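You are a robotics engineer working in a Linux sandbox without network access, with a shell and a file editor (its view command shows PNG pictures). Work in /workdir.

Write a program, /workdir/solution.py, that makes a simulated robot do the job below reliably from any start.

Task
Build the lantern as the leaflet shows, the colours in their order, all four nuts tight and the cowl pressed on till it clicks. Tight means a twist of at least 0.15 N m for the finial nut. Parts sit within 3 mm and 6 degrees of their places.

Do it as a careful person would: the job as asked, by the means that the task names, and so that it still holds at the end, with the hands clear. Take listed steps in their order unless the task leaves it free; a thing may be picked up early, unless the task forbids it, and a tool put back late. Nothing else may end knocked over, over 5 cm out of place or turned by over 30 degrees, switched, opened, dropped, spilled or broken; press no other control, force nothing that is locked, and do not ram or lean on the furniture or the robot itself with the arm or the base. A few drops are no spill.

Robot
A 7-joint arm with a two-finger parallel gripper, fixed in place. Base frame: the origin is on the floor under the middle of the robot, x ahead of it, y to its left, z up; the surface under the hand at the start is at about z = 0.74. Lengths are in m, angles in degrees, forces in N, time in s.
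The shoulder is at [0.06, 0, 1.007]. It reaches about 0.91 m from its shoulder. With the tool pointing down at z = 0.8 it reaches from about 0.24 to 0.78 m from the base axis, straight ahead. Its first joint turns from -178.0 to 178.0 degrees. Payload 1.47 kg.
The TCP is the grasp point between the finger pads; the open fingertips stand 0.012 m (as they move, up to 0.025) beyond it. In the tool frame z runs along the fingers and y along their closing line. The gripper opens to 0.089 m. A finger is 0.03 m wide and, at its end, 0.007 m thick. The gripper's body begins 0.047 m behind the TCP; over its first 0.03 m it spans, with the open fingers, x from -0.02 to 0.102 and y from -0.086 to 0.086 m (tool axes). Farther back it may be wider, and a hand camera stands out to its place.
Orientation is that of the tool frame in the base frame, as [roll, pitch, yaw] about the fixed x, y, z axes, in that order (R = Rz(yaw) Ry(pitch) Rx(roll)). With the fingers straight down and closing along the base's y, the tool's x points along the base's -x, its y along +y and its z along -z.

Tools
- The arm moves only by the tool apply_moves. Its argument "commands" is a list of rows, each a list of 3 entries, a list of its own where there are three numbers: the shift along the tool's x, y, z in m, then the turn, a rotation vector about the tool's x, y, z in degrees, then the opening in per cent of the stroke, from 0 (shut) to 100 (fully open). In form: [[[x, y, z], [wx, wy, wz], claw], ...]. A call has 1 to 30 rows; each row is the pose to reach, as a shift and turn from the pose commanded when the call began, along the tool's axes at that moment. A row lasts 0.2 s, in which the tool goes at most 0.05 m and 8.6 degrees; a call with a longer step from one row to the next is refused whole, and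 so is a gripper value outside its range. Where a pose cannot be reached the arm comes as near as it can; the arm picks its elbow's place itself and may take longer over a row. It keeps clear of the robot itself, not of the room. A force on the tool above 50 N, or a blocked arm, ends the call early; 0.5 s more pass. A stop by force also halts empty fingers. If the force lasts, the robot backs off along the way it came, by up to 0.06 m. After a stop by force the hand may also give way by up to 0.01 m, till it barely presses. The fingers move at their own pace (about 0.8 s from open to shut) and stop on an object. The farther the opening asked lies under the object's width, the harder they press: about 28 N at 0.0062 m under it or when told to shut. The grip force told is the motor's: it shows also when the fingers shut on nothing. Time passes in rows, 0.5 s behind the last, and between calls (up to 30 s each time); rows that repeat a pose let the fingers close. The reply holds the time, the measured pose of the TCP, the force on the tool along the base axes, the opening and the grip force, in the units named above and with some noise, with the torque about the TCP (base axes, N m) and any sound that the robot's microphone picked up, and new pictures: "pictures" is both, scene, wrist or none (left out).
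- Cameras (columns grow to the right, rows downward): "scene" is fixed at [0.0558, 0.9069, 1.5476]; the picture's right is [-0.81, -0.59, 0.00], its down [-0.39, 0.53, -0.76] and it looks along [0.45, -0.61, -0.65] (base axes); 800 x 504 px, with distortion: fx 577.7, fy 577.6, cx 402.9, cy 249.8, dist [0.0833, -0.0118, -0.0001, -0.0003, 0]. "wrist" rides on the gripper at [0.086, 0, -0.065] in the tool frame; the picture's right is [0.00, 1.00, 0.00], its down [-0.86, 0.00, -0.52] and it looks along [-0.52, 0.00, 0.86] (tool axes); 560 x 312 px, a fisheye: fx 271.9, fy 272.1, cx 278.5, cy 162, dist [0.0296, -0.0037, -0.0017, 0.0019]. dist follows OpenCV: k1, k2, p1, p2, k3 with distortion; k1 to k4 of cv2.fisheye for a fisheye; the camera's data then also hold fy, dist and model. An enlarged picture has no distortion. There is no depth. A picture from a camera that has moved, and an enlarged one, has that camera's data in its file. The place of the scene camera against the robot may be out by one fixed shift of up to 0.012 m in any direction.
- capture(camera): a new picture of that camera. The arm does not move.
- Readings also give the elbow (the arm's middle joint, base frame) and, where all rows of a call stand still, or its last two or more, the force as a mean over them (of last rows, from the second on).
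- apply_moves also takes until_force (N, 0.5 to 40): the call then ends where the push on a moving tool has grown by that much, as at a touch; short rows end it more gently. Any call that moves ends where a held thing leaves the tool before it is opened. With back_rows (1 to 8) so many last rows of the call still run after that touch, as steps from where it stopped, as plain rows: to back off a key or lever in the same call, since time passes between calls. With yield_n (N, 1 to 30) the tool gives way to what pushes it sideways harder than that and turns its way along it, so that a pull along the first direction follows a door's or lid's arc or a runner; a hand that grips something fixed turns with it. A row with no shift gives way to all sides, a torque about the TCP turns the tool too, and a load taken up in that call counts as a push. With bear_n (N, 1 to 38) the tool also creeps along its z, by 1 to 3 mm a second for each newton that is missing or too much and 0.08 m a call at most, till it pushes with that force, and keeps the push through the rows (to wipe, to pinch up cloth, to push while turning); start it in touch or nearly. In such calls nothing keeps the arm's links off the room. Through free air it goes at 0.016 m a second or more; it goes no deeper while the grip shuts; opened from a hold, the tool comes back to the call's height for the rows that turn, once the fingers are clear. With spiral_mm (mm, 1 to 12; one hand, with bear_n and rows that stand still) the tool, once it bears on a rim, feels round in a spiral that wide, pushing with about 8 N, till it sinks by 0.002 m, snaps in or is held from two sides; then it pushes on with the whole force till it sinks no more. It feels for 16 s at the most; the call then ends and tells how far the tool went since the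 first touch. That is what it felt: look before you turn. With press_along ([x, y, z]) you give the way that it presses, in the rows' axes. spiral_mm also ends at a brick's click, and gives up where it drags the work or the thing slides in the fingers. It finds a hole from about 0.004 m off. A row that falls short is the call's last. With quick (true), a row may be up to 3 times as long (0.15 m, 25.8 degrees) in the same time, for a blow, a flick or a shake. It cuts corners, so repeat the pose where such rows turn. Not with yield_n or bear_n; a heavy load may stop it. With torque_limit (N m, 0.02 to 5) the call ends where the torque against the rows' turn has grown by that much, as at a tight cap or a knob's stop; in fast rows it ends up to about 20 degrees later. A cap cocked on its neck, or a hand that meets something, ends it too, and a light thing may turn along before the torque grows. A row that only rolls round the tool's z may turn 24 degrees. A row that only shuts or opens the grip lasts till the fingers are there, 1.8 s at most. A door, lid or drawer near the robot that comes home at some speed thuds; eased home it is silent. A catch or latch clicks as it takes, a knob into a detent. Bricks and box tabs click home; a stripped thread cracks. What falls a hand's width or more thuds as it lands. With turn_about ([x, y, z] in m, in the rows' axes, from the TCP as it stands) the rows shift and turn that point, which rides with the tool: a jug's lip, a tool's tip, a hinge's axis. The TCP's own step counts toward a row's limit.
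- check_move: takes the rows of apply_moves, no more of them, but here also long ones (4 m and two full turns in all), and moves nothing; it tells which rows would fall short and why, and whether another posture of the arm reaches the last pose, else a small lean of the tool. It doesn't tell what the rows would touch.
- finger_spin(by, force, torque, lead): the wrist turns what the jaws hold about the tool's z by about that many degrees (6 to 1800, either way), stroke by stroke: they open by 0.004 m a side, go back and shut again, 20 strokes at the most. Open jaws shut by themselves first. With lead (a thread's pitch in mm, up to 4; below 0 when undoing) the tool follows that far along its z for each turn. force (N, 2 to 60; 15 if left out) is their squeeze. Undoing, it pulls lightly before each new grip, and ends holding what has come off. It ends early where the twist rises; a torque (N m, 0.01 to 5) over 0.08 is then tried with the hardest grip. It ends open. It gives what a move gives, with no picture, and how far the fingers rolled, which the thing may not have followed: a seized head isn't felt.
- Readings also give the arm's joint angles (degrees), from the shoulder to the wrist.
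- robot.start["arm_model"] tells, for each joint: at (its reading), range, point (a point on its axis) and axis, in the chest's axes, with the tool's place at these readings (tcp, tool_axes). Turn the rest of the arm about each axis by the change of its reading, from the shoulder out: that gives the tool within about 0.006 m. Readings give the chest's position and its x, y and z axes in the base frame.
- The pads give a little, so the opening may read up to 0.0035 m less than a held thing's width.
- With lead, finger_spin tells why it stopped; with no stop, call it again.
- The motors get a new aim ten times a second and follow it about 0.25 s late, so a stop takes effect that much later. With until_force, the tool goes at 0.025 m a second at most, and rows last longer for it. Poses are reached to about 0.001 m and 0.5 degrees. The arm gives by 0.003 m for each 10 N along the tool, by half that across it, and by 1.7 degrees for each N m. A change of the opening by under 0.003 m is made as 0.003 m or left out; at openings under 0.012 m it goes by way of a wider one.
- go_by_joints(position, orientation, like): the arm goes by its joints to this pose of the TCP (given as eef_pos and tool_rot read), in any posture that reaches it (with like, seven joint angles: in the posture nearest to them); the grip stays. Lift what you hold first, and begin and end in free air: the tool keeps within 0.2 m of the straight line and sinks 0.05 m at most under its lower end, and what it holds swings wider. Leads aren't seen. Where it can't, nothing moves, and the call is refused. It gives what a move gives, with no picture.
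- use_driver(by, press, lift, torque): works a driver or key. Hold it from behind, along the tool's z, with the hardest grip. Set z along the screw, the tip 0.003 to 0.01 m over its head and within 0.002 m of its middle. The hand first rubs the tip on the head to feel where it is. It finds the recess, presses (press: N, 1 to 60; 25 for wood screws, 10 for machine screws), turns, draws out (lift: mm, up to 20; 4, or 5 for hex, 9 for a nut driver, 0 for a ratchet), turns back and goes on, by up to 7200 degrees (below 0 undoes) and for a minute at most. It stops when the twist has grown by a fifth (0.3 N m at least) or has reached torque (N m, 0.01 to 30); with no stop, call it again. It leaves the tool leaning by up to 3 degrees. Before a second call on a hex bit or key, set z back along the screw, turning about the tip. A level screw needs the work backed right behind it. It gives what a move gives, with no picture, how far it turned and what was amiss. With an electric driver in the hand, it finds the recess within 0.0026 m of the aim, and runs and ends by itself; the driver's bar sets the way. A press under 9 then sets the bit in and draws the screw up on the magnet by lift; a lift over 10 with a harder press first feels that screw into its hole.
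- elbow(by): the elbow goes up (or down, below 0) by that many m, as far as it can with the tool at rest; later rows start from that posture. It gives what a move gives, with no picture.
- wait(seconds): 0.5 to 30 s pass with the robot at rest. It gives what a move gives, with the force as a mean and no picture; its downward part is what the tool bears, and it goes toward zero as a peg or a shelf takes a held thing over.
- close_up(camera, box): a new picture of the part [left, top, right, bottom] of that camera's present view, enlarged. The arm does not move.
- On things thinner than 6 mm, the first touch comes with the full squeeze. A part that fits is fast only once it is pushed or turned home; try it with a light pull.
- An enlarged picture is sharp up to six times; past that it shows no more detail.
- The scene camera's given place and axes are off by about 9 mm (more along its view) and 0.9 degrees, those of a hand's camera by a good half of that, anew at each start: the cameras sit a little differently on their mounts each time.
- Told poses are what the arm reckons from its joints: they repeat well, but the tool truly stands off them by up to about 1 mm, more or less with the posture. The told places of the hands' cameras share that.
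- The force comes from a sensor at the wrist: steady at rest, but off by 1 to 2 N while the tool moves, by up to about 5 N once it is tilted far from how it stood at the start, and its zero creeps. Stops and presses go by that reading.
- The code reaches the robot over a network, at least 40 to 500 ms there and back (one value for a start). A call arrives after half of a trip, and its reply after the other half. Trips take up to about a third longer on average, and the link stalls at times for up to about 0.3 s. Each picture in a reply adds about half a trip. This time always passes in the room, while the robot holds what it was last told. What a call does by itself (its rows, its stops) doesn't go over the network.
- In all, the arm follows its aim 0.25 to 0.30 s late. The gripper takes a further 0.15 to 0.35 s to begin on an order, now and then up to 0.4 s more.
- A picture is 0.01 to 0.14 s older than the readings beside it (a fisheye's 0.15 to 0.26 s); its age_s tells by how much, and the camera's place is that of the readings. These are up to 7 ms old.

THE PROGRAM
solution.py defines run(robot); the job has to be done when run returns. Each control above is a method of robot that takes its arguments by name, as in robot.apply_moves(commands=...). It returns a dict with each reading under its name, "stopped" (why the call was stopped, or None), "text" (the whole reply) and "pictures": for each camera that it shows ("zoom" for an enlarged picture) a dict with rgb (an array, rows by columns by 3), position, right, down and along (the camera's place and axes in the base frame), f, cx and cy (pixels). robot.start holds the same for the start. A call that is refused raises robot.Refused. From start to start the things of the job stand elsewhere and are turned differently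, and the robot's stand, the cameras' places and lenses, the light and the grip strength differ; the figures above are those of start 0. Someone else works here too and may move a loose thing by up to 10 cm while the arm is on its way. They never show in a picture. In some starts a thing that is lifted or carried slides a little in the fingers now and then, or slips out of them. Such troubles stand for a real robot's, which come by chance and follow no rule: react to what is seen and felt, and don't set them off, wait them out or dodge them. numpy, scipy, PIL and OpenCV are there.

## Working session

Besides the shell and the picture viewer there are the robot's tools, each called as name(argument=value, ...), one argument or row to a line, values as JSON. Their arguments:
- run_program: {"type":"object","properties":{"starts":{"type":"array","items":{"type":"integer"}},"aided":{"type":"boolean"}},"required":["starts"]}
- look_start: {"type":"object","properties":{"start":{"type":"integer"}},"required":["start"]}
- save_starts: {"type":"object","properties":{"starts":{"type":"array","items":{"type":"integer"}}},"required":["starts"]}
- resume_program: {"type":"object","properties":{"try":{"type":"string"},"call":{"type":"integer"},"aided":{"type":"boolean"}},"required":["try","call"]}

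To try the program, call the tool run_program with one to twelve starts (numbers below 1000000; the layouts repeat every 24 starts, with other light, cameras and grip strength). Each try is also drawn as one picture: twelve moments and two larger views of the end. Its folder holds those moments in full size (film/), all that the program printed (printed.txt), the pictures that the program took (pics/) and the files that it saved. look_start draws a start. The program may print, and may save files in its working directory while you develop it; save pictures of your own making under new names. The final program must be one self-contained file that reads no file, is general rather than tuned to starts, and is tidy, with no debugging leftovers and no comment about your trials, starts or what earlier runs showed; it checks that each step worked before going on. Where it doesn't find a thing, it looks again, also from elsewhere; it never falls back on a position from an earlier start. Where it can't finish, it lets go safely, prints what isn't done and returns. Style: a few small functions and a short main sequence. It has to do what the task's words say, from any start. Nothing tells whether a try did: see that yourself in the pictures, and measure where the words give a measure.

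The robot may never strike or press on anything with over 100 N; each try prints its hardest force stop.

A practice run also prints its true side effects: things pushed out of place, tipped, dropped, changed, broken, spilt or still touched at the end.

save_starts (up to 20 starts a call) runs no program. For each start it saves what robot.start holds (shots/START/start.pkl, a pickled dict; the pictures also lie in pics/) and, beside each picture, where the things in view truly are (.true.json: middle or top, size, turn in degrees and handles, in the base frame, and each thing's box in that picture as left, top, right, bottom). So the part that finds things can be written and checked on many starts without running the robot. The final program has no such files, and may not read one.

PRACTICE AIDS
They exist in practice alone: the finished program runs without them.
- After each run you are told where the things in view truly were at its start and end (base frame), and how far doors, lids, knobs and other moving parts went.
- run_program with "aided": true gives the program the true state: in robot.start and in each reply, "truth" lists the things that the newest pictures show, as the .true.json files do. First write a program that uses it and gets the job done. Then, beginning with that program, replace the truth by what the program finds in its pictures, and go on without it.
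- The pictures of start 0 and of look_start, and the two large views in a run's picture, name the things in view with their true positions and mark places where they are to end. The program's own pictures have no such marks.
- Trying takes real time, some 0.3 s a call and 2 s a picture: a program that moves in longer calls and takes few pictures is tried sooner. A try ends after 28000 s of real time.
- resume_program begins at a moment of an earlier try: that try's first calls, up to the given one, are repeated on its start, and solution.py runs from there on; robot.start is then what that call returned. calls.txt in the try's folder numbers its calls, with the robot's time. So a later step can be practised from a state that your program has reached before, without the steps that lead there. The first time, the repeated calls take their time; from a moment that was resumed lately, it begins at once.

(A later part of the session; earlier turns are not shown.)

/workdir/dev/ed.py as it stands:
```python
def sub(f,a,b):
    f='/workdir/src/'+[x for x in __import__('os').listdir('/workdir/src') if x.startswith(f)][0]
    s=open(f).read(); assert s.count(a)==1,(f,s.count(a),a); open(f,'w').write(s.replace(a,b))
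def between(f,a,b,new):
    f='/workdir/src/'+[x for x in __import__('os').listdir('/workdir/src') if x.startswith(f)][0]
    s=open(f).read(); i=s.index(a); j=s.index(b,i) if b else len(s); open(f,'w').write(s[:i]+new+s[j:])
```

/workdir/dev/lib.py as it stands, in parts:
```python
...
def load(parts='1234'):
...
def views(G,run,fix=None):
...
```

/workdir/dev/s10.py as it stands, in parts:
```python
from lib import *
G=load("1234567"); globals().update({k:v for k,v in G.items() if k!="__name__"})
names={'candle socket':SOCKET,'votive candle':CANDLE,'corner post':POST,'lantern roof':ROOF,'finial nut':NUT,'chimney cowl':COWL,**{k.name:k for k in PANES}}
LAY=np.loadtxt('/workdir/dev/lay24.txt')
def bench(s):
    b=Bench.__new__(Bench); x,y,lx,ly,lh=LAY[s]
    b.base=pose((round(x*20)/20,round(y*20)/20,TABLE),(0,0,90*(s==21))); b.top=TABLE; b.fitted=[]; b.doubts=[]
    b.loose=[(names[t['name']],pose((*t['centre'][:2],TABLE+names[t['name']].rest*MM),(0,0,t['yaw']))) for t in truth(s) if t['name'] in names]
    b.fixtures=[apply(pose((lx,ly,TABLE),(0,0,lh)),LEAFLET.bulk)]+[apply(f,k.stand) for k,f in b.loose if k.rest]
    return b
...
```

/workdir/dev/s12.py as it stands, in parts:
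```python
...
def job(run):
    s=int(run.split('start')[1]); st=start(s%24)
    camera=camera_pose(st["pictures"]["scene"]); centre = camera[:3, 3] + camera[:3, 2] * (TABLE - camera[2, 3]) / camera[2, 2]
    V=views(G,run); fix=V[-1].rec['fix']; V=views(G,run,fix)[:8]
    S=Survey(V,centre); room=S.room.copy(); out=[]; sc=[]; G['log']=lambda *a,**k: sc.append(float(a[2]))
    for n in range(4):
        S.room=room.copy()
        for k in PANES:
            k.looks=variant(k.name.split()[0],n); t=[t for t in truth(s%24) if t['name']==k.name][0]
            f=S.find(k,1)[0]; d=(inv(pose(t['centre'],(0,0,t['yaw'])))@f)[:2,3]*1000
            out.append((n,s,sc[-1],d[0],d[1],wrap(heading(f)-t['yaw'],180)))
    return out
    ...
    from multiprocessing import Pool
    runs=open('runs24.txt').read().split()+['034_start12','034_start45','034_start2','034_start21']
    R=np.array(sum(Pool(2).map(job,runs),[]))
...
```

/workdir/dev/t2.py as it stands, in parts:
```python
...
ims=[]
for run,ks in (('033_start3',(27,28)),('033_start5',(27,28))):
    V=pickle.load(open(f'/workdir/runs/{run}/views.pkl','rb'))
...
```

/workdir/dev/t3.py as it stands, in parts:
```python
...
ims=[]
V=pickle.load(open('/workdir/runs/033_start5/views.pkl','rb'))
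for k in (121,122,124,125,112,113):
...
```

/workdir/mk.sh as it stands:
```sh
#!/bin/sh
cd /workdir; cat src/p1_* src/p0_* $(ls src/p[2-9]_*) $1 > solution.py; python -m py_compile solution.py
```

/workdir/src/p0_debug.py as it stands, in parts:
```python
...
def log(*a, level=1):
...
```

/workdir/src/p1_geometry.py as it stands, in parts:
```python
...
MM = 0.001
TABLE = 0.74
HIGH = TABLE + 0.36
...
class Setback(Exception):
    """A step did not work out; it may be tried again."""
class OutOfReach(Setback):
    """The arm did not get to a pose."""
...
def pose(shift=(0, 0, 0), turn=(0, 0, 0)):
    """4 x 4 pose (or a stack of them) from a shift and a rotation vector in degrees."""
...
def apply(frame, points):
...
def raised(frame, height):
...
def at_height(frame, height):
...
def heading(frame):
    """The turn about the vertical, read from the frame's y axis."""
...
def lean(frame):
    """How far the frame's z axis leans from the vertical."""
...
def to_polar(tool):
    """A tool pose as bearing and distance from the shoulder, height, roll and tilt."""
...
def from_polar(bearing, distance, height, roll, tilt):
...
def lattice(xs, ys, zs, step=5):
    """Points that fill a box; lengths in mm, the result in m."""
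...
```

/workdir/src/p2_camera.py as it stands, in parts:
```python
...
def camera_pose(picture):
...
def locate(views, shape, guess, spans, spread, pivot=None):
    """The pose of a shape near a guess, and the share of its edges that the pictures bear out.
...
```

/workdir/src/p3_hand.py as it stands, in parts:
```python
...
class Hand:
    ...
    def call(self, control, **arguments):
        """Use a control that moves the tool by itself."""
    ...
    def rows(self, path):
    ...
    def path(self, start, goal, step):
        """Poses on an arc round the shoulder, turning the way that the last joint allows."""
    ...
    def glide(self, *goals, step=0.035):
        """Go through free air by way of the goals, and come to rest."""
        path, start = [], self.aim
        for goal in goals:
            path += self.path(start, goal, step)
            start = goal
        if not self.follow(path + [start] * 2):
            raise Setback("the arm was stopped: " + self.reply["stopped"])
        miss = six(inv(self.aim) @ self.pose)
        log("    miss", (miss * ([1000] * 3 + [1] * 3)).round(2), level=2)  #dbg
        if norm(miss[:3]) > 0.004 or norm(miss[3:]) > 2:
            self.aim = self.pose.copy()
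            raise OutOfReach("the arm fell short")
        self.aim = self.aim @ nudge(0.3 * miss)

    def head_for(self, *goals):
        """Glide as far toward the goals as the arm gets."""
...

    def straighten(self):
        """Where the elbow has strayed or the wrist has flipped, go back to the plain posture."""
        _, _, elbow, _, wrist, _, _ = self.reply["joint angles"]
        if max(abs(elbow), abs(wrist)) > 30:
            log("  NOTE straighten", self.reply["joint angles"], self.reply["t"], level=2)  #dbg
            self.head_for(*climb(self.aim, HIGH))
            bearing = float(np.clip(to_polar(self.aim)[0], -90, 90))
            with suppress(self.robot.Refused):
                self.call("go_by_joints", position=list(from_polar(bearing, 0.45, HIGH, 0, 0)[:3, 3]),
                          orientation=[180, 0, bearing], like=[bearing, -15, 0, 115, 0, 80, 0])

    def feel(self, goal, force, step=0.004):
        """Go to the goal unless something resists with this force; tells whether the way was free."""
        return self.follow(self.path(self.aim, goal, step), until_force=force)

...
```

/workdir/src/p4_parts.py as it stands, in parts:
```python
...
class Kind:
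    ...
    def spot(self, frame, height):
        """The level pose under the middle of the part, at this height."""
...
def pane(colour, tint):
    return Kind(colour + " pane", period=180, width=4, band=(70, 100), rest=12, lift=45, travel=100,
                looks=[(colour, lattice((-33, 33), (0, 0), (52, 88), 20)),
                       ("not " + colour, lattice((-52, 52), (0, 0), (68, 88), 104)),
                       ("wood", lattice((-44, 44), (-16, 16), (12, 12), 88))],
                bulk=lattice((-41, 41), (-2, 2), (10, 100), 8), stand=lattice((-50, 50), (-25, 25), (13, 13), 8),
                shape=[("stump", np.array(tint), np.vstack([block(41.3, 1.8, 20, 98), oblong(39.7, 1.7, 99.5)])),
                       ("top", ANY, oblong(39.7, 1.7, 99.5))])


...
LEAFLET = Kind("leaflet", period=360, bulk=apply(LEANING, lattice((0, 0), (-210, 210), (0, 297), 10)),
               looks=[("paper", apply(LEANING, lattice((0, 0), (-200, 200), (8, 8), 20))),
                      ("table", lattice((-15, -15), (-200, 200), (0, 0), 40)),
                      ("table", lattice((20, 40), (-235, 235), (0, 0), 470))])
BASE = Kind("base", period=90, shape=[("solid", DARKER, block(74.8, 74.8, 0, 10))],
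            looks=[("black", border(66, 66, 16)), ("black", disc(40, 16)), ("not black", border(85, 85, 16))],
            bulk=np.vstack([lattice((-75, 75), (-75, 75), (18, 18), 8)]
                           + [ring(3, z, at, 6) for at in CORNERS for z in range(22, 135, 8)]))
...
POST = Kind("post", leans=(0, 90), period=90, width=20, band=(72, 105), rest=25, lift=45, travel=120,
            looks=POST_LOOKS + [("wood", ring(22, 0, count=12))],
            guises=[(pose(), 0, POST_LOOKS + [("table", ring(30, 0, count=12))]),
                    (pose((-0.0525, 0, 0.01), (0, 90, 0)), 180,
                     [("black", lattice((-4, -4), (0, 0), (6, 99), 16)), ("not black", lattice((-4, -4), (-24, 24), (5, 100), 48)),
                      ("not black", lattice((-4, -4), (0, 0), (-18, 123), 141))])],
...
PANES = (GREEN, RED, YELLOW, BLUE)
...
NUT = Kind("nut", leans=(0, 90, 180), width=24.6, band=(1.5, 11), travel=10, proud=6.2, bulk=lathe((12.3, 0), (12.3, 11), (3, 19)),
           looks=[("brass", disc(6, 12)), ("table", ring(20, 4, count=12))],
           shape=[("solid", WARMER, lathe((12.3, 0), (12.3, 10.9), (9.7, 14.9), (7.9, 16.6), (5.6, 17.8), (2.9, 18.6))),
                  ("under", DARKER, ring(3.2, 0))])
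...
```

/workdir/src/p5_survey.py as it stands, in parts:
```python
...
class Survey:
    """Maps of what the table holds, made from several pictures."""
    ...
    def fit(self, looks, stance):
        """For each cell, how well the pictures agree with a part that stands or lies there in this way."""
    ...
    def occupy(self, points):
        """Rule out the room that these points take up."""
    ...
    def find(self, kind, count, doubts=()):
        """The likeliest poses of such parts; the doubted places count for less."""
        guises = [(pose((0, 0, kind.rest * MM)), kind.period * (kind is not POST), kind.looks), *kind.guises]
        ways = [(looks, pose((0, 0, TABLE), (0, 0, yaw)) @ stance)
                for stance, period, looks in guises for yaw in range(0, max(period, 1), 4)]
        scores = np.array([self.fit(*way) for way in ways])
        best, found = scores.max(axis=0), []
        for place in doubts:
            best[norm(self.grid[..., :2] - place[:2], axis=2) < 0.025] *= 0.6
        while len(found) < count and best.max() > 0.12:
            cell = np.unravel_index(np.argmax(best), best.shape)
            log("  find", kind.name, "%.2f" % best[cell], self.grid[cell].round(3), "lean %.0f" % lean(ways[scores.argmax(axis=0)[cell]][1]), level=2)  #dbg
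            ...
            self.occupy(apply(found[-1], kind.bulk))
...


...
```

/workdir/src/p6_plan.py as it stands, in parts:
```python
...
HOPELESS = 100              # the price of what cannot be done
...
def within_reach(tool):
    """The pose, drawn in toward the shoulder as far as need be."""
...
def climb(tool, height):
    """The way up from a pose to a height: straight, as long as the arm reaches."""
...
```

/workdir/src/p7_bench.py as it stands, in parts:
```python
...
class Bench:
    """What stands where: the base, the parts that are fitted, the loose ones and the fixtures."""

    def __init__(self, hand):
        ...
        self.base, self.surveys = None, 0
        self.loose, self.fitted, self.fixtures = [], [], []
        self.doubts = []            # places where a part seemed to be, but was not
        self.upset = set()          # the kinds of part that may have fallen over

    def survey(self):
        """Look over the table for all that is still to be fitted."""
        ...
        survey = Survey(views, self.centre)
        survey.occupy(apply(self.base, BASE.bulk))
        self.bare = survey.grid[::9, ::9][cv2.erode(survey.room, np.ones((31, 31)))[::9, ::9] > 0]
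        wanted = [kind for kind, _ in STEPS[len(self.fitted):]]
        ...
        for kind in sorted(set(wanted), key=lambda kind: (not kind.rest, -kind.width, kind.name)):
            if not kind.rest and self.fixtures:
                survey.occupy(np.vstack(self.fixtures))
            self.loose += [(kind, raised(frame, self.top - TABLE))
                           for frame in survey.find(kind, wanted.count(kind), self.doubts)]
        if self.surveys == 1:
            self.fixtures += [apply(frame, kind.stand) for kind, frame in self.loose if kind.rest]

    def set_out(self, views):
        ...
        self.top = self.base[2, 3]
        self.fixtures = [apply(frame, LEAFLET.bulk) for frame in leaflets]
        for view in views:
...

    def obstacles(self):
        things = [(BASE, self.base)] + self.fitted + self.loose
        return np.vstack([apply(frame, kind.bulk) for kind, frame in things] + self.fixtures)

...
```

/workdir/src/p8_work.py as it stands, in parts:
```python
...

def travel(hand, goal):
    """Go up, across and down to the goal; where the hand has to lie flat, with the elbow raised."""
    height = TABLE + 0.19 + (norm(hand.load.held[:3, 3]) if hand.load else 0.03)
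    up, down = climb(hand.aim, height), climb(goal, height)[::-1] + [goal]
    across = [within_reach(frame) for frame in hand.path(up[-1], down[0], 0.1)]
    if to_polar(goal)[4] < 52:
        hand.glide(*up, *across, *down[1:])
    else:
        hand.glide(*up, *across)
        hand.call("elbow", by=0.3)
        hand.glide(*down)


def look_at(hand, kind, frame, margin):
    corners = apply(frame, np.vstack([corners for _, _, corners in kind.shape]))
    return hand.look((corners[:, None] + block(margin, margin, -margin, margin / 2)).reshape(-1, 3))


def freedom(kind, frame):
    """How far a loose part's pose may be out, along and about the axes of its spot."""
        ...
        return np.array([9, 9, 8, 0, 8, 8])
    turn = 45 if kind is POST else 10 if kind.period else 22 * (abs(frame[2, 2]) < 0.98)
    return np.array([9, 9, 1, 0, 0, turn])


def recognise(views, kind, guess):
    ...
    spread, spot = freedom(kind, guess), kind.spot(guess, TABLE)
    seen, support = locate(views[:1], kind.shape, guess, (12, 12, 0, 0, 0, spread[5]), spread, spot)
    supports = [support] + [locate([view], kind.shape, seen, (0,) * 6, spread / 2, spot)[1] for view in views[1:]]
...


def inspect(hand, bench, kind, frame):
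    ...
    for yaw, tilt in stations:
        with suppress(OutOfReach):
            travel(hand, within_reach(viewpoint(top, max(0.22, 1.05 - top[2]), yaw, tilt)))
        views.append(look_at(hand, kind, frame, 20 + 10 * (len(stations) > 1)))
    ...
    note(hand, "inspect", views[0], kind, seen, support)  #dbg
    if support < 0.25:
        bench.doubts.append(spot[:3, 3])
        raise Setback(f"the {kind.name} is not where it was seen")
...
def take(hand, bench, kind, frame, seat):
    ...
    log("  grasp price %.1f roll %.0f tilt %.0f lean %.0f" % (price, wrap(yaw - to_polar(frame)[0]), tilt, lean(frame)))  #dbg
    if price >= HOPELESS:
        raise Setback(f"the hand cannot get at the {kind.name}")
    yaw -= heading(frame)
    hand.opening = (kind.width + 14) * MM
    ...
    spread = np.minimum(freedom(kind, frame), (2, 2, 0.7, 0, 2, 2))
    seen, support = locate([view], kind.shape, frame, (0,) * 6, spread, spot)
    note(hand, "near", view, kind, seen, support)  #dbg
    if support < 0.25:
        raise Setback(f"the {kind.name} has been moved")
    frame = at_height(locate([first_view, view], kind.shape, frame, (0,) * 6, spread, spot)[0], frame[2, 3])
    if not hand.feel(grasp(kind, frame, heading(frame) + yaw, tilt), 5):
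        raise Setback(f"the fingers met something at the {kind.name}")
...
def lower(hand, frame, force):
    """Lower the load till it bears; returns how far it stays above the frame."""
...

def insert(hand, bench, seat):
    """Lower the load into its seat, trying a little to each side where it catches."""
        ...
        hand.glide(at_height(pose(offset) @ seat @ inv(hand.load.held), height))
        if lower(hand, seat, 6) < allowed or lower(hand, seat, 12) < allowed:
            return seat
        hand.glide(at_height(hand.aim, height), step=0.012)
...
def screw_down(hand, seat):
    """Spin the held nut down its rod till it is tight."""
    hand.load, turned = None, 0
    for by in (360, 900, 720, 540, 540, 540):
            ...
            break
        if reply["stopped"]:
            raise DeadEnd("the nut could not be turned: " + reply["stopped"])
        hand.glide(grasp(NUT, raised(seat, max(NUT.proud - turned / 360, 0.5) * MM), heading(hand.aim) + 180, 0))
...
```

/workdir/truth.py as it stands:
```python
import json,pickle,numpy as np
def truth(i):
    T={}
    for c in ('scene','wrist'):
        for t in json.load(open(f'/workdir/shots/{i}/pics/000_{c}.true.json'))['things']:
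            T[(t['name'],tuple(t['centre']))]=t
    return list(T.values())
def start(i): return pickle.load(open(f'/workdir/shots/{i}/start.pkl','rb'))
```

```bash
cd /workdir && cat > /tmp/ed3.py <<'E'
import sys; sys.path.insert(0,'/workdir/dev')
from ed import *
sub('p4','''                looks=[(colour, lattice((-33, 33), (0, 0), (52, 88), 20)),
                       ("not " + colour, lattice((-52, 52), (0, 0), (68, 88), 104)),
''','''                looks=[(colour, lattice((-36, 36), (0, 0), (44, 92), 24)),
                       ("not " + colour, np.vstack([lattice((-48, 48), (0, 0), (68, 92), 96),
                                                    lattice((-36, 36), (0, 0), (108, 108), 24)])),
''')
sub('p5','''        scores = np.array([self.fit(*way) for way in ways])
        best, found = scores.max(axis=0), []
        for place in doubts:
            best[norm(self.grid[..., :2] - place[:2], axis=2) < 0.025] *= 0.6
''','''        scores = np.array([self.fit(looks, stance) * (1 if looks is kind.looks else 0.5) for looks, stance in ways])
        best, found = scores.max(axis=0), []
        if doubts:
            best[np.any([norm(self.grid[..., :2] - place[:2], axis=2) < 0.05 for place in doubts], axis=0)] *= 0.6
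''')
sub('p5','"""The likeliest poses of such parts; the doubted places count for less."""','"""The likeliest poses of such parts; other guises and doubted places count for less."""')
sub('p7','''self.loose, self.fitted, self.fixtures = [], [], []
''','''self.loose, self.fitted = [], []
        self.leaflets, self.racks = [], []
''')
sub('p7','''        survey.occupy(apply(self.base, BASE.bulk))
''','''        survey.occupy(np.vstack([apply(self.base, BASE.bulk)] + self.leaflets))
''')
sub('p7','''            if not kind.rest and self.fixtures:
                survey.occupy(np.vstack(self.fixtures))
''','''            if not kind.rest and self.racks:
                survey.occupy(np.vstack(self.racks))
''')
sub('p7','''        if self.surveys == 1:
            self.fixtures += [apply(frame, kind.stand) for kind, frame in self.loose if kind.rest]
''','''        self.racks = self.racks or [apply(frame, kind.stand) for kind, frame in self.loose if kind.rest]
''')
sub('p7','self.fixtures = [apply(frame, LEAFLET.bulk)','self.leaflets = [apply(frame, LEAFLET.bulk)')
sub('p7','for kind, frame in things] + self.fixtures)','for kind, frame in things] + self.leaflets + self.racks)')
sub('p7','the loose ones and the fixtures."""','the loose ones, the leaflet and the racks."""')
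sub('p8','turn = 45 if kind is POST else 10 if kind.period else','turn = 45 if kind is POST else 20 if kind.period else')
sub('p8','(12, 12, 0, 0, 0, spread[5])','(14, 14, 0, 0, 0, spread[5])')
sub('p8','''    if support < 0.25:
        bench.doubts''','''    if support < (0.25 if lean(seen) < 20 else 0.45):
        bench.doubts''')
sub('p8','''    if price >= HOPELESS:
        raise''','''    if price >= HOPELESS:
        bench.doubts.append(kind.spot(frame, bench.top)[:3, 3])
        raise''')
sub('p8','''    seen, support = locate([view], kind.shape, frame, (0,) * 6, spread, spot)
''','''    seen, support = locate([view], kind.shape, frame, (0, 3, 0, 0, 0, 3) if kind in PANES else (0,) * 6, spread, spot)
''')
sub('p8','locate([first_view, view], kind.shape, frame, (0,) * 6','locate([first_view, view], kind.shape, seen, (0,) * 6')
sub('p8','heading(frame) + yaw, tilt), 5):','heading(frame) + yaw, tilt), 7):')
between('p8','def travel(','def look_at','''def travel(hand, goal):
    """Go up, across and down to the goal; where the hand has to lie flat, with the elbow raised,
    and where the robot's own stand is in the way, in another posture."""
    height = TABLE + 0.19 + (norm(hand.load.held[:3, 3]) if hand.load else 0.03)
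    up, down = climb(hand.aim, height), climb(goal, height)[::-1] + [goal]
    across = [within_reach(frame) for frame in hand.path(up[-1], down[0], 0.1)]
    try:
        if to_polar(goal)[4] < 52:
            hand.glide(*up, *across, *down[1:])
        else:
            hand.glide(*up, *across)
            hand.call("elbow", by=0.3)
            hand.glide(*down)
    except OutOfReach:
        hand.change_posture(within_reach(at_height(goal, HIGH)))
        hand.glide(*down)


''')
sub('p8','''        with suppress(OutOfReach):
            travel(''','''        with suppress(OutOfReach):
            travel(''')
sub('p3','raise OutOfReach("the arm fell short")','raise Setback("the arm fell short")')
sub('p3','''        with suppress(OutOfReach):
            self.glide(*goals, step=0.045)''','''        with suppress(Setback):
            self.glide(*goals, step=0.045)''')
between('p3','    def straighten(','    def feel(','''    def change_posture(self, goal):
        """Rise, and go by the joints to a high goal, in the plainest posture that reaches it."""
        self.head_for(*climb(self.aim, HIGH))
        bearing, _, _, roll, _ = to_polar(goal)
        log("  NOTE posture", self.reply["joint angles"], self.reply["t"], to_polar(goal).round(2))  #dbg
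        with suppress(self.robot.Refused):
            self.call("go_by_joints", position=list(goal[:3, 3]), like=[bearing, -5, 0, 105, 0, 80, -roll],
                      orientation=list(Rotation.from_matrix(goal[:3, :3]).as_euler("xyz", degrees=True)))
        log("  NOTE now", self.reply["joint angles"])  #dbg

    def straighten(self):
        """Where the elbow has strayed or the wrist has flipped, go back to the plain posture."""
        _, _, elbow, _, wrist, _, _ = self.reply["joint angles"]
        if max(abs(elbow), abs(wrist)) > 30:
            self.change_posture(from_polar(np.clip(to_polar(self.aim)[0], -90, 90), 0.45, HIGH, 0, 0))

''')
sub('p8','''def insert(hand, bench, seat):''','''def catch_thread(hand):
    """Turn the held nut while bearing on it; tells whether it then withstands a light pull."""
    turns = [hand.aim @ pose(turn=(0, 0, max(0, 15 * k))) for k in range(-5, 7)]
    hand.call("apply_moves", commands=hand.rows(turns), bear_n=5)
    height = hand.pose[2, 3]
    hand.call("apply_moves", commands=hand.rows([raised(hand.aim, k * MM) for k in (2, 4, 6, 6)]), until_force=9)
    log("  pull %.1f" % ((hand.pose[2, 3] - height) / MM), hand.reply["wrist_force"], hand.reply["stopped"])  #dbg
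    return hand.pose[2, 3] - height < 0.0015


def insert(hand, bench, seat):''')
sub('p8','''        if lower(hand, seat, 6) < allowed or lower(hand, seat, 12) < allowed:
            return seat''','''        sunk = lower(hand, seat, 6) < allowed or lower(hand, seat, 12) < allowed
        if sunk and (kind is not NUT or catch_thread(hand)):
            return seat''')
sub('p8','''        if reply["stopped"]:
            raise DeadEnd''','''        if hand.width < NUT.width * MM / 2:
            raise Setback("the nut has fallen off its rod")
        if reply["stopped"]:
            raise DeadEnd''')
sub('p8','hand.load, turned = None, 0','hand.load, turned = None, 90')
E
python /tmp/ed3.py && ./mk.sh && sed -i 's/b.fixtures=\[apply(pose((lx,ly,TABLE),(0,0,lh)),LEAFLET.bulk)\]+/b.leaflets=[apply(pose((lx,ly,TABLE),(0,0,lh)),LEAFLET.bulk)]; b.racks=/' dev/s10.py && grep -h "move.*" runs/034_start2/log2.txt | head -1 && grep -h "finger_spin" runs/034_start2/log2.txt | grep -o "tool_rot: [^|]*\|joint angles: [^|]*" | sed -n 1,4p; cd dev; cat > s14.py <<'E'
# lying posts in saved surveys
from lib import *
G=load('1234567'); globals().update({k:v for k,v in G.items() if k!="__name__"})
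for run,k0 in (('033_start5',17),('033_start3',17),('034_start21',28),('034_start12',0),('034_start15',0)):
    s=int(run.split('start')[1]); st=start(s%24)
    camera=camera_pose(st["pictures"]["scene"]); centre = camera[:3, 3] + camera[:3, 2] * (TABLE - camera[2, 3]) / camera[2, 2]
    V=views(G,run); fix=V[-1].rec['fix']; V=[v for v in views(G,run,fix)[k0:] if v.picture.get('model')=='fisheye'][:8]
    S=Survey(V,centre); out=[]; G['log']=lambda *a,**k: out.append('%s %s %s'%(a[2],a[3][:2],a[4]))
    S.find(POST,7); print(run,' | '.join(out))
E
python s14.py
```

```text
    move [ 293.8  428.2 1100.3] [0.0, 0.0, -0.1] 0.0888  
tool_rot: [-180.0, -0.5, 14.8] 
joint angles: [21.8, 26.6, 3.5, 93.0, -1.9, 59.9, 11.1] 
tool_rot: [179.8, -0.4, 14.0] 
joint angles: [19.1, 27.1, 6.9, 93.0, -4.0, 59.8, 13.2] 
033_start5 0.66 [0.649 0.136] lean 0 | 0.59 [0.665 0.016] lean 0 | 0.55 [ 0.669 -0.044] lean 0 | 0.49 [ 0.561 -0.152] lean 90 | 0.35 [ 0.361 -0.008] lean 90 | 0.28 [0.741 0.948] lean 0 | 0.26 [0.341 0.16 ] lean 90
033_start3 0.65 [ 0.629 -0.011] lean 0 | 0.58 [ 0.617 -0.127] lean 0 | 0.52 [ 0.609 -0.191] lean 0 | 0.41 [0.369 0.481] lean 90 | 0.26 [0.557 0.105] lean 90 | 0.26 [0.353 0.149] lean 90 | 0.26 [0.525 0.213] lean 90
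034_start21 0.54 [0.606 0.57 ] lean 0 | 0.54 [0.546 0.562] lean 0 | 0.27 [-0.478  0.602] lean 90 | 0.27 [0.238 0.442] lean 90 | 0.27 [0.162 0.442] lean 90 | 0.27 [-0.154  0.786] lean 90 | 0.25 [0.23 0.47] lean 90
034_start12 0.64 [0.737 0.029] lean 0 | 0.57 [ 0.749 -0.031] lean 0 | 0.52 [ 0.769 -0.147] lean 0 | 0.47 [ 0.757 -0.087] lean 0 | 0.28 [ 0.797 -0.019] lean 90 | 0.26 [ 0.817 -0.091] lean 90 | 0.26 [0.593 0.245] lean 90
034_start15 0.63 [0.638 0.046] lean 0 | 0.58 [ 0.626 -0.138] lean 0 | 0.55 [ 0.634 -0.018] lean 0 | 0.53 [ 0.634 -0.078] lean 0 | 0.33 [0.806 0.542] lean 90 | 0.26 [0.51  0.258] lean 90 | 0.25 [0.59  0.258] lean 90
```

run_program(
  starts=[45,21,17,12,48,51,52,54,57,61],
  aided=true,
)

```text
start 45: the program ran to its end; ended at 286 s after 122 calls; force stops 0; side effects: none; picture: runs/040_start45/film.png
truly, at the start (base frame, m): candle socket middle [0.203, 0.702, 0.75], turned -82.0 degrees; votive candle middle [0.462, 0.433, 0.767], turned -70.0 degrees; corner post middle [0.427, 0.55, 0.818], turned 6.0 degrees; blue pane middle [0.014, 0.595, 0.802], turned -9.0 degrees; corner post middle [0.487, 0.555, 0.818], turned 6.0 degrees; yellow pane middle [-0.001, 0.496, 0.802], turned -9.0 degrees; corner post middle [0.547, 0.561, 0.818], turned 6.0 degrees; red pane middle [0.022, 0.644, 0.802], turned -9.0 degrees; corner post middle [0.606, 0.567, 0.818], turned 6.0 degrees; green pane middle [0.006, 0.546, 0.802], turned -9.0 degrees; lantern roof middle [-0.215, 0.51, 0.766], turned 58.0 degrees; finial nut middle [0.481, 0.692, 0.749], turned -66.0 degrees; finial nut middle [0.391, 0.383, 0.749], turned -99.0 degrees; finial nut middle [0.317, 0.421, 0.749], turned 98.0 degrees; finial nut middle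 [0.534, 0.345, 0.749], turned -31.0 degrees; chimney cowl middle [0.239, 0.361, 0.753], turned -29.0 degrees
truly, at the end (base frame, m): candle socket middle [0.2, 0.501, 0.764], turned -82.0 degrees; votive candle middle [0.2, 0.501, 0.785], turned -42.0 degrees; corner post middle [0.151, 0.548, 0.807], turned 90.0 degrees; blue pane middle [0.014, 0.595, 0.802], turned -9.0 degrees; corner post middle [0.248, 0.548, 0.807], turned 90.0 degrees; yellow pane middle [-0.001, 0.496, 0.802], turned -9.0 degrees; corner post middle [0.151, 0.452, 0.807], turned 90.0 degrees; red pane middle [0.022, 0.644, 0.802], turned -9.0 degrees; corner post middle [0.606, 0.567, 0.818], turned 6.0 degrees; green pane middle [0.006, 0.546, 0.802], turned -9.0 degrees; lantern roof middle [-0.215, 0.51, 0.766], turned 58.0 degrees; finial nut middle [0.481, 0.692, 0.749], turned -66.0 degrees; finial nut middle [0.391, 0.383, 0.749], turned -99.0 degrees; finial nut middle [0.317, 0.421, 0.749], turned 98.0 degrees; finial nut middle [0.534, 0.345, 0.749], turned -31.0 degrees; chimney cowl middle [0.239, 0.361, 0.753], turned -29.0 degrees
Stopped: the post did not go home. Not fitted: post, post, green pane, red pane, yellow pane, blue pane, roof, nut, nut, nut, nut, cowl

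start 21: the program ran to its end; ended at 661 s after 320 calls; force stops 0; side effects: none; picture: runs/040_start21/film.png
truly, at the start (base frame, m): candle socket middle [0.203, 0.702, 0.75], turned -82.0 degrees; votive candle middle [0.462, 0.433, 0.767], turned -70.0 degrees; corner post middle [0.427, 0.55, 0.818], turned 6.0 degrees; blue pane middle [0.014, 0.595, 0.802], turned -9.0 degrees; corner post middle [0.487, 0.555, 0.818], turned 6.0 degrees; yellow pane middle [-0.001, 0.496, 0.802], turned -9.0 degrees; corner post middle [0.547, 0.561, 0.818], turned 6.0 degrees; red pane middle [0.022, 0.644, 0.802], turned -9.0 degrees; corner post middle [0.606, 0.567, 0.818], turned 6.0 degrees; green pane middle [0.006, 0.546, 0.802], turned -9.0 degrees; lantern roof middle [-0.215, 0.51, 0.766], turned 58.0 degrees; finial nut middle [0.481, 0.692, 0.749], turned -66.0 degrees; finial nut middle [0.391, 0.383, 0.749], turned -99.0 degrees; finial nut middle [0.317, 0.421, 0.749], turned 98.0 degrees; finial nut middle [0.534, 0.345, 0.749], turned -31.0 degrees; chimney cowl middle [0.239, 0.361, 0.753], turned -29.0 degrees
truly, at the end (base frame, m): votive candle middle [0.2, 0.499, 0.785], turned -40.0 degrees; corner post middle [0.152, 0.548, 0.807], turned 90.0 degrees; blue pane middle [0.201, 0.453, 0.809], turned 180.0 degrees; corner post middle [0.248, 0.549, 0.807], turned 90.0 degrees; yellow pane middle [0.248, 0.5, 0.809], turned -90.0 degrees; corner post middle [0.152, 0.452, 0.807], turned 92.0 degrees; red pane middle [0.2, 0.548, 0.809], turned -180.0 degrees; corner post middle [0.248, 0.452, 0.807], turned -1.0 degrees; green pane middle [0.152, 0.501, 0.809], turned -90.0 degrees; lantern roof middle [-0.215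, 0.51, 0.766], turned 58.0 degrees; finial nut middle [0.481, 0.692, 0.749], turned -66.0 degrees; finial nut middle [0.391, 0.383, 0.749], turned -99.0 degrees; finial nut middle [0.317, 0.421, 0.749], turned 98.0 degrees; finial nut middle [0.534, 0.345, 0.749], turned -31.0 degrees; chimney cowl middle [0.239, 0.361, 0.753], turned -29.0 degrees; slotted block middle [0.01, 0.57, 0.756], turned -9.0 degrees
Setback with the roof: the arm does not get there
Setback with the roof: the arm does not get there
Setback with the roof: the arm fell short
Setback with the roof: the arm does not get there
Setback with the roof: the arm does not get there
Setback with the roof: the arm does not get there
Stopped: the roof could not be fitted. Not fitted: roof, nut, nut, nut, nut, cowl

start 17: the program ran to its end; ended at 1385 s after 324 calls; force stops 0; side effects: none; picture: runs/040_start17/film.png
truly, at the start (base frame, m): candle socket middle [0.406, -0.06, 0.75], turned -9.0 degrees; votive candle middle [0.417, 0.206, 0.767], turned 42.0 degrees; corner post middle [0.692, 0.117, 0.818], turned -113.0 degrees; blue pane middle [0.471, 0.451, 0.802], turned -81.0 degrees; corner post middle [0.669, 0.061, 0.818], turned -113.0 degrees; yellow pane middle [0.372, 0.436, 0.802], turned -81.0 degrees; corner post middle [0.645, 0.006, 0.818], turned -113.0 degrees; red pane middle [0.521, 0.459, 0.802], turned -81.0 degrees; corner post middle [0.622, -0.049, 0.818], turned -113.0 degrees; green pane middle [0.422, 0.444, 0.802], turned -81.0 degrees; lantern roof middle [0.542, 0.681, 0.766], turned 104.0 degrees; finial nut middle [0.676, 0.239, 0.749], turned 104.0 degrees; finial nut middle [0.369, 0.279, 0.749], turned 115.0 degrees; finial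 nut middle [0.451, -0.195, 0.749], turned -11.0 degrees; finial nut middle [0.733, -0.187, 0.749], turned -163.0 degrees; chimney cowl middle [0.532, -0.134, 0.753], turned -64.0 degrees
truly, at the end (base frame, m): corner post middle [0.502, 0.202, 0.807], turned -91.0 degrees; blue pane middle [0.502, 0.25, 0.809], turned -90.0 degrees; corner post middle [0.502, 0.298, 0.807], turned -180.0 degrees; corner post middle [0.598, 0.298, 0.807], turned -180.0 degrees; green pane middle [0.55, 0.299, 0.809], turned 180.0 degrees; lantern roof middle [0.55, 0.251, 0.885], turned 0.0 degrees; finial nut middle [0.502, 0.298, 0.875], turned 129.0 degrees; finial nut middle [0.598, 0.298, 0.875], turned 97.0 degrees; finial nut middle [0.598, 0.202, 0.875], turned 14.0 degrees; finial nut middle [0.502, 0.202, 0.875], turned -138.0 degrees; chimney cowl middle [0.55, 0.251, 0.915], turned -18.0 degrees; lantern base middle [0.55, 0.25, 0.807], turned -90.0 degrees; slotted block middle [0.446, 0.448, 0.756], turned -81.0 degrees; post block middle [0.657, 0.034, 0.77], turned -113.0 degrees
The lantern is built.

start 12: the program ran to its end; ended at 1470 s after 352 calls; force stops 0; side effects: none; picture: runs/040_start12/film.png
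truly, at the start (base frame, m): candle socket middle [0.535, 0.037, 0.75], turned 12.0 degrees; votive candle middle [0.62, 0.024, 0.767], turned 68.0 degrees; corner post middle [0.734, 0.027, 0.818], turned -78.0 degrees; blue pane middle [0.645, 0.395, 0.802], turned -90.0 degrees; corner post middle [0.747, -0.032, 0.818], turned -78.0 degrees; yellow pane middle [0.545, 0.395, 0.802], turned -90.0 degrees; corner post middle [0.76, -0.09, 0.818], turned -78.0 degrees; red pane middle [0.695, 0.395, 0.802], turned -90.0 degrees; corner post middle [0.773, -0.149, 0.818], turned -78.0 degrees; green pane middle [0.595, 0.395, 0.802], turned -90.0 degrees; lantern roof middle [0.61, 0.599, 0.766], turned -142.0 degrees; finial nut middle [0.49, 0.266, 0.749], turned 131.0 degrees; finial nut middle [0.537, 0.29, 0.749], turned -92.0 degrees; finial nut middle [0.613, -0.092, 0.749], turned 79.0 degrees; finial nut middle [0.714, -0.241, 0.749], turned 162.0 degrees; chimney cowl middle [0.588, -0.222, 0.753], turned 146.0 degrees
truly, at the end (base frame, m): corner post middle [0.601, 0.248, 0.807], turned 0.0 degrees; corner post middle [0.698, 0.249, 0.807], turned 0.0 degrees; corner post middle [0.601, 0.153, 0.807], turned -90.0 degrees; red pane middle [0.65, 0.249, 0.809], turned -180.0 degrees; green pane middle [0.601, 0.2, 0.809], turned -90.0 degrees; lantern roof middle [0.649, 0.2, 0.885], turned 180.0 degrees; finial nut middle [0.602, 0.248, 0.875], turned 97.0 degrees; finial nut middle [0.698, 0.248, 0.875], turned -111.0 degrees; finial nut middle [0.602, 0.152, 0.875], turned 88.0 degrees; finial nut middle [0.698, 0.152, 0.875], turned 156.0 degrees; chimney cowl middle [0.649, 0.2, 0.915], turned 179.0 degrees; lantern base middle [0.65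, 0.2, 0.807], turned -90.0 degrees; slotted block middle [0.62, 0.395, 0.756], turned -90.0 degrees; post block middle [0.754, -0.061, 0.77], turned -77.0 degrees
Setback with the cowl: the arm was stopped: stopped in row 19: the held thing left the tool; the commanded pose is now the measured one
The lantern is built.

start 48: the program ran to its end; ended at 1480 s after 358 calls; force stops 0; side effects: none; picture: runs/040_start48/film.png
truly, at the start (base frame, m): candle socket middle [0.415, 0.31, 0.75], turned -162.0 degrees; votive candle middle [0.429, -0.065, 0.767], turned 36.0 degrees; corner post middle [0.768, 0.061, 0.818], turned -87.0 degrees; blue pane middle [0.599, 0.33, 0.802], turned -81.0 degrees; corner post middle [0.771, 0.001, 0.818], turned -87.0 degrees; yellow pane middle [0.5, 0.315, 0.802], turned -81.0 degrees; corner post middle [0.773, -0.058, 0.818], turned -87.0 degrees; red pane middle [0.648, 0.338, 0.802], turned -81.0 degrees; corner post middle [0.776, -0.118, 0.818], turned -87.0 degrees; green pane middle [0.549, 0.323, 0.802], turned -81.0 degrees; lantern roof middle [0.577, 0.546, 0.766], turned -149.0 degrees; finial nut middle [0.364, 0.156, 0.749], turned 130.0 degrees; finial nut middle [0.372, -0.181, 0.749], turned -75.0 degrees; finial nut middle [0.586, -0.024, 0.749], turned 74.0 degrees; finial nut middle [0.512, -0.026, 0.749], turned -81.0 degrees; chimney cowl middle [0.421, 0.126, 0.753], turned -85.0 degrees
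truly, at the end (base frame, m): corner post middle [0.597, 0.198, 0.807], turned -90.0 degrees; blue pane middle [0.502, 0.15, 0.809], turned -90.0 degrees; corner post middle [0.502, 0.198, 0.807], turned -90.0 degrees; corner post middle [0.502, 0.102, 0.807], turned -90.0 degrees; green pane middle [0.55, 0.197, 0.809], turned -180.0 degrees; lantern roof middle [0.55, 0.15, 0.885], turned -180.0 degrees; finial nut middle [0.598, 0.198, 0.875], turned 96.0 degrees; finial nut middle [0.598, 0.102, 0.875], turned -65.0 degrees; finial nut middle [0.502, 0.102, 0.875], turned 67.0 degrees; finial nut middle [0.502, 0.198, 0.875], turned -86.0 degrees; chimney cowl middle [0.55, 0.15, 0.915], turned 141.0 degrees; lantern base middle [0.55, 0.15, 0.807], turned -90.0 degrees; slotted block middle [0.574, 0.327, 0.756], turned -81.0 degrees; post block middle [0.772, -0.028, 0.77], turned -87.0 degrees
Setback with the socket: the socket has been moved
Setback with the yellow pane: the arm was stopped: stopped in row 5: the held thing left the tool; the commanded pose is now the measured one
The lantern is built.

start 51: the program ran to its end; ended at 1424 s after 335 calls; force stops 0; side effects: none; picture: runs/040_start51/film.png
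truly, at the start (base frame, m): candle socket middle [0.677, 0.093, 0.75], turned -19.0 degrees; votive candle middle [0.444, -0.318, 0.767], turned 32.0 degrees; corner post middle [0.627, -0.01, 0.818], turned -96.0 degrees; blue pane middle [0.437, 0.35, 0.802], turned -73.0 degrees; corner post middle [0.621, -0.07, 0.818], turned -96.0 degrees; yellow pane middle [0.342, 0.321, 0.802], turned -73.0 degrees; corner post middle [0.616, -0.129, 0.818], turned -96.0 degrees; red pane middle [0.485, 0.365, 0.802], turned -73.0 degrees; corner post middle [0.61, -0.189, 0.818], turned -96.0 degrees; green pane middle [0.389, 0.335, 0.802], turned -73.0 degrees; lantern roof middle [0.589, 0.582, 0.766], turned 153.0 degrees; finial nut middle [0.328, 0.062, 0.749], turned -107.0 degrees; finial nut middle [0.47, -0.008, 0.749], turned 160.0 degrees; finial nut middle [0.487, -0.2, 0.749], turned 70.0 degrees; finial nut middle [0.385, -0.057, 0.749], turned 159.0 degrees; chimney cowl middle [0.431, -0.157, 0.753], turned -93.0 degrees
truly, at the end (base frame, m): blue pane middle [0.452, 0.15, 0.809], turned -90.0 degrees; corner post middle [0.548, 0.198, 0.807], turned 0.0 degrees; corner post middle [0.452, 0.198, 0.807], turned 1.0 degrees; corner post middle [0.452, 0.102, 0.807], turned -91.0 degrees; green pane middle [0.5, 0.198, 0.809], turned -180.0 degrees; lantern roof middle [0.501, 0.15, 0.885], turned 90.0 degrees; finial nut middle [0.548, 0.198, 0.875], turned -98.0 degrees; finial nut middle [0.452, 0.198, 0.875], turned -129.0 degrees; finial nut middle [0.452, 0.102, 0.875], turned 96.0 degrees; finial nut middle [0.548, 0.102, 0.875], turned 148.0 degrees; chimney cowl middle [0.501, 0.15, 0.915], turned -48.0 degrees; lantern base middle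 [0.5, 0.15, 0.807], turned -90.0 degrees; slotted block middle [0.413, 0.343, 0.756], turned -73.0 degrees; post block middle [0.618, -0.099, 0.77], turned -96.0 degrees
Setback with the nut: the nut has been moved
The lantern is built.

start 52: the program ran to its end; ended at 1640 s after 414 calls; force stops 0; side effects: none; picture: runs/040_start52/film.png
truly, at the start (base frame, m): candle socket middle [0.753, 0.094, 0.75], turned 48.0 degrees; votive candle middle [0.463, -0.243, 0.767], turned 117.0 degrees; corner post middle [0.667, -0.117, 0.818], turned -68.0 degrees; blue pane middle [0.54, 0.279, 0.802], turned -104.0 degrees; corner post middle [0.69, -0.173, 0.818], turned -68.0 degrees; yellow pane middle [0.443, 0.303, 0.802], turned -104.0 degrees; corner post middle [0.712, -0.228, 0.818], turned -68.0 degrees; red pane middle [0.589, 0.267, 0.802], turned -104.0 degrees; corner post middle [0.734, -0.284, 0.818], turned -68.0 degrees; green pane middle [0.492, 0.291, 0.802], turned -104.0 degrees; lantern roof middle [0.629, 0.464, 0.766], turned -99.0 degrees; finial nut middle [0.543, -0.057, 0.749], turned 39.0 degrees; finial nut middle [0.61, -0.037, 0.749], turned -129.0 degrees; finial nut middle [0.51, -0.372, 0.749], turned 122.0 degrees; finial nut middle [0.445, -0.018, 0.749], turned 61.0 degrees; chimney cowl middle [0.536, -0.304, 0.753], turned -122.0 degrees
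truly, at the end (base frame, m): corner post middle [0.648, 0.148, 0.807], turned -1.0 degrees; blue pane middle [0.551, 0.1, 0.809], turned -90.0 degrees; corner post middle [0.552, 0.148, 0.807], turned -1.0 degrees; corner post middle [0.552, 0.052, 0.807], turned -90.0 degrees; green pane middle [0.6, 0.148, 0.809], turned 180.0 degrees; lantern roof middle [0.6, 0.1, 0.885], turned -90.0 degrees; finial nut middle [0.648, 0.052, 0.875], turned 24.0 degrees; finial nut middle [0.552, 0.148, 0.875], turned -75.0 degrees; finial nut middle [0.552, 0.052, 0.875], turned 159.0 degrees; finial nut middle [0.648, 0.148, 0.875], turned 60.0 degrees; chimney cowl middle [0.6, 0.1, 0.915], turned -77.0 degrees; lantern base middle [0.6, 0.1, 0.807], turned -90.0 degrees; slotted block middle [0.516, 0.285, 0.756], turned -104.0 degrees
Setback with the socket: the socket has been moved
Setback with the post: the arm was stopped: stopped in row 5: the held thing left the tool; the commanded pose is now the measured one
Setback with the blue pane: the blue pane has been moved
The lantern is built.

start 54: the program ran to its end; ended at 1408 s after 329 calls; force stops 0; side effects: none; picture: runs/040_start54/film.png
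truly, at the start (base frame, m): candle socket middle [0.425, -0.143, 0.75], turned 89.0 degrees; votive candle middle [0.338, 0.088, 0.767], turned 63.0 degrees; corner post middle [0.588, -0.039, 0.818], turned -98.0 degrees; blue pane middle [0.49, 0.289, 0.802], turned -101.0 degrees; corner post middle [0.579, -0.099, 0.818], turned -98.0 degrees; yellow pane middle [0.392, 0.309, 0.802], turned -101.0 degrees; corner post middle [0.571, -0.158, 0.818], turned -98.0 degrees; red pane middle [0.539, 0.279, 0.802], turned -101.0 degrees; corner post middle [0.562, -0.217, 0.818], turned -98.0 degrees; green pane middle [0.441, 0.299, 0.802], turned -101.0 degrees; lantern roof middle [0.488, 0.477, 0.766], turned -69.0 degrees; finial nut middle [0.382, 0.186, 0.749], turned 70.0 degrees; finial nut middle [0.389, 0.018, 0.749], turned -5.0 degrees; finial nut middle [0.727, 0.115, 0.749], turned 124.0 degrees; finial nut middle [0.362, -0.201, 0.749], turned -17.0 degrees; chimney cowl middle [0.375, -0.041, 0.753], turned 36.0 degrees
truly, at the end (base frame, m): blue pane middle [0.452, 0.1, 0.809], turned -90.0 degrees; corner post middle [0.548, 0.148, 0.807], turned 0.0 degrees; corner post middle [0.452, 0.148, 0.807], turned 1.0 degrees; corner post middle [0.452, 0.052, 0.807], turned -91.0 degrees; green pane middle [0.5, 0.148, 0.809], turned -180.0 degrees; lantern roof middle [0.501, 0.1, 0.885], turned -90.0 degrees; finial nut middle [0.452, 0.148, 0.875], turned 34.0 degrees; finial nut middle [0.548, 0.148, 0.875], turned 7.0 degrees; finial nut middle [0.452, 0.052, 0.875], turned 102.0 degrees; finial nut middle [0.548, 0.052, 0.875], turned -8.0 degrees; chimney cowl middle [0.501, 0.1, 0.915], turned 64.0 degrees; lantern base middle [0.5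, 0.1, 0.807], turned -90.0 degrees; slotted block middle [0.466, 0.294, 0.756], turned -101.0 degrees; post block middle [0.575, -0.128, 0.77], turned -98.0 degrees
The lantern is built.

start 57: the program ran to its end; ended at 1488 s after 328 calls; force stops 0; side effects: none; picture: runs/040_start57/film.png
truly, at the start (base frame, m): candle socket middle [0.36, 0.168, 0.75], turned -149.0 degrees; votive candle middle [0.73, -0.071, 0.767], turned -78.0 degrees; corner post middle [0.614, 0.001, 0.818], turned -91.0 degrees; blue pane middle [0.568, 0.3, 0.802], turned -91.0 degrees; corner post middle [0.613, -0.059, 0.818], turned -91.0 degrees; yellow pane middle [0.468, 0.302, 0.802], turned -91.0 degrees; corner post middle [0.612, -0.119, 0.818], turned -91.0 degrees; red pane middle [0.618, 0.299, 0.802], turned -91.0 degrees; corner post middle [0.611, -0.179, 0.818], turned -91.0 degrees; green pane middle [0.518, 0.301, 0.802], turned -91.0 degrees; lantern roof middle [0.625, 0.466, 0.766], turned -96.0 degrees; finial nut middle [0.453, -0.186, 0.749], turned -47.0 degrees; finial nut middle [0.427, 0.101, 0.749], turned 104.0 degrees; finial nut middle [0.731, -0.143, 0.749], turned 62.0 degrees; finial nut middle [0.683, 0.12, 0.749], turned -171.0 degrees; chimney cowl middle [0.424, -0.033, 0.753], turned -27.0 degrees
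truly, at the end (base frame, m): blue pane middle [0.502, 0.15, 0.809], turned -90.0 degrees; corner post middle [0.598, 0.102, 0.807], turned 0.0 degrees; yellow pane middle [0.551, 0.101, 0.809], turned 180.0 degrees; corner post middle [0.502, 0.197, 0.807], turned 0.0 degrees; corner post middle [0.502, 0.102, 0.807], turned -90.0 degrees; lantern roof middle [0.551, 0.15, 0.885], turned -90.0 degrees; finial nut middle [0.598, 0.102, 0.875], turned -37.0 degrees; finial nut middle [0.598, 0.198, 0.875], turned -50.0 degrees; finial nut middle [0.502, 0.102, 0.875], turned 69.0 degrees; finial nut middle [0.502, 0.198, 0.875], turned 153.0 degrees; chimney cowl middle [0.551, 0.15, 0.915], turned -12.0 degrees; lantern base middle [0.55, 0.15, 0.807], turned -90.0 degrees; slotted block middle [0.543, 0.3, 0.756], turned -91.0 degrees; post block middle [0.612, -0.089, 0.77], turned -91.0 degrees; leaflet middle [0.849, 0.345, 0.873], turned -80.0 degrees
The lantern is built.

start 61: the program ran to its end; ended at 754 s after 240 calls; force stops 0; side effects: none; picture: runs/040_start61/film.png
truly, at the start (base frame, m): candle socket middle [0.365, 0.311, 0.75], turned 170.0 degrees; votive candle middle [0.286, 0.035, 0.767], turned -31.0 degrees; corner post middle [0.687, 0.083, 0.818], turned -83.0 degrees; blue pane middle [0.489, 0.432, 0.802], turned -78.0 degrees; corner post middle [0.695, 0.023, 0.818], turned -83.0 degrees; yellow pane middle [0.391, 0.412, 0.802], turned -78.0 degrees; corner post middle [0.703, -0.036, 0.818], turned -83.0 degrees; red pane middle [0.538, 0.443, 0.802], turned -78.0 degrees; corner post middle [0.71, -0.096, 0.818], turned -83.0 degrees; green pane middle [0.44, 0.422, 0.802], turned -78.0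 degrees; lantern roof middle [0.595, 0.611, 0.766], turned 12.0 degrees; finial nut middle [0.511, 0.086, 0.749], turned 125.0 degrees; finial nut middle [0.647, 0.181, 0.749], turned 36.0 degrees; finial nut middle [0.371, 0.114, 0.749], turned -121.0 degrees; finial nut middle [0.495, -0.032, 0.749], turned -141.0 degrees; chimney cowl middle [0.367, 0.04, 0.753], turned 0.0 degrees
truly, at the end (base frame, m): corner post middle [0.549, 0.248, 0.807], turned 0.0 degrees; blue pane middle [0.452, 0.2, 0.809], turned -90.0 degrees; corner post middle [0.549, 0.152, 0.807], turned 0.0 degrees; corner post middle [0.452, 0.248, 0.807], turned 1.0 degrees; red pane middle [0.549, 0.199, 0.809], turned -90.0 degrees; corner post middle [0.452, 0.152, 0.807], turned -91.0 degrees; green pane middle [0.501, 0.247, 0.809], turned 180.0 degrees; lantern roof middle [0.5, 0.2, 0.885], turned -1.0 degrees; finial nut middle [0.511, 0.086, 0.749], turned 125.0 degrees; finial nut middle [0.647, 0.181, 0.749], turned 36.0 degrees; finial nut middle [0.548, 0.248, 0.875], turned -95.0 degrees; finial nut middle [0.495, -0.032, 0.749], turned -141.0 degrees; chimney cowl middle [0.367, 0.04, 0.753], turned 0.0 degrees; lantern base middle [0.5, 0.2, 0.807], turned -90.0 degrees; slotted block middle [0.464, 0.427, 0.756], turned -78.0 degrees; leaflet middle [0.843, 0.455, 0.873], turned -88.0 degrees
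Setback with the candle: the candle is not where it was seen
Stopped: the nut did not go home. Not fitted: nut, nut, nut, nut, cowl
```

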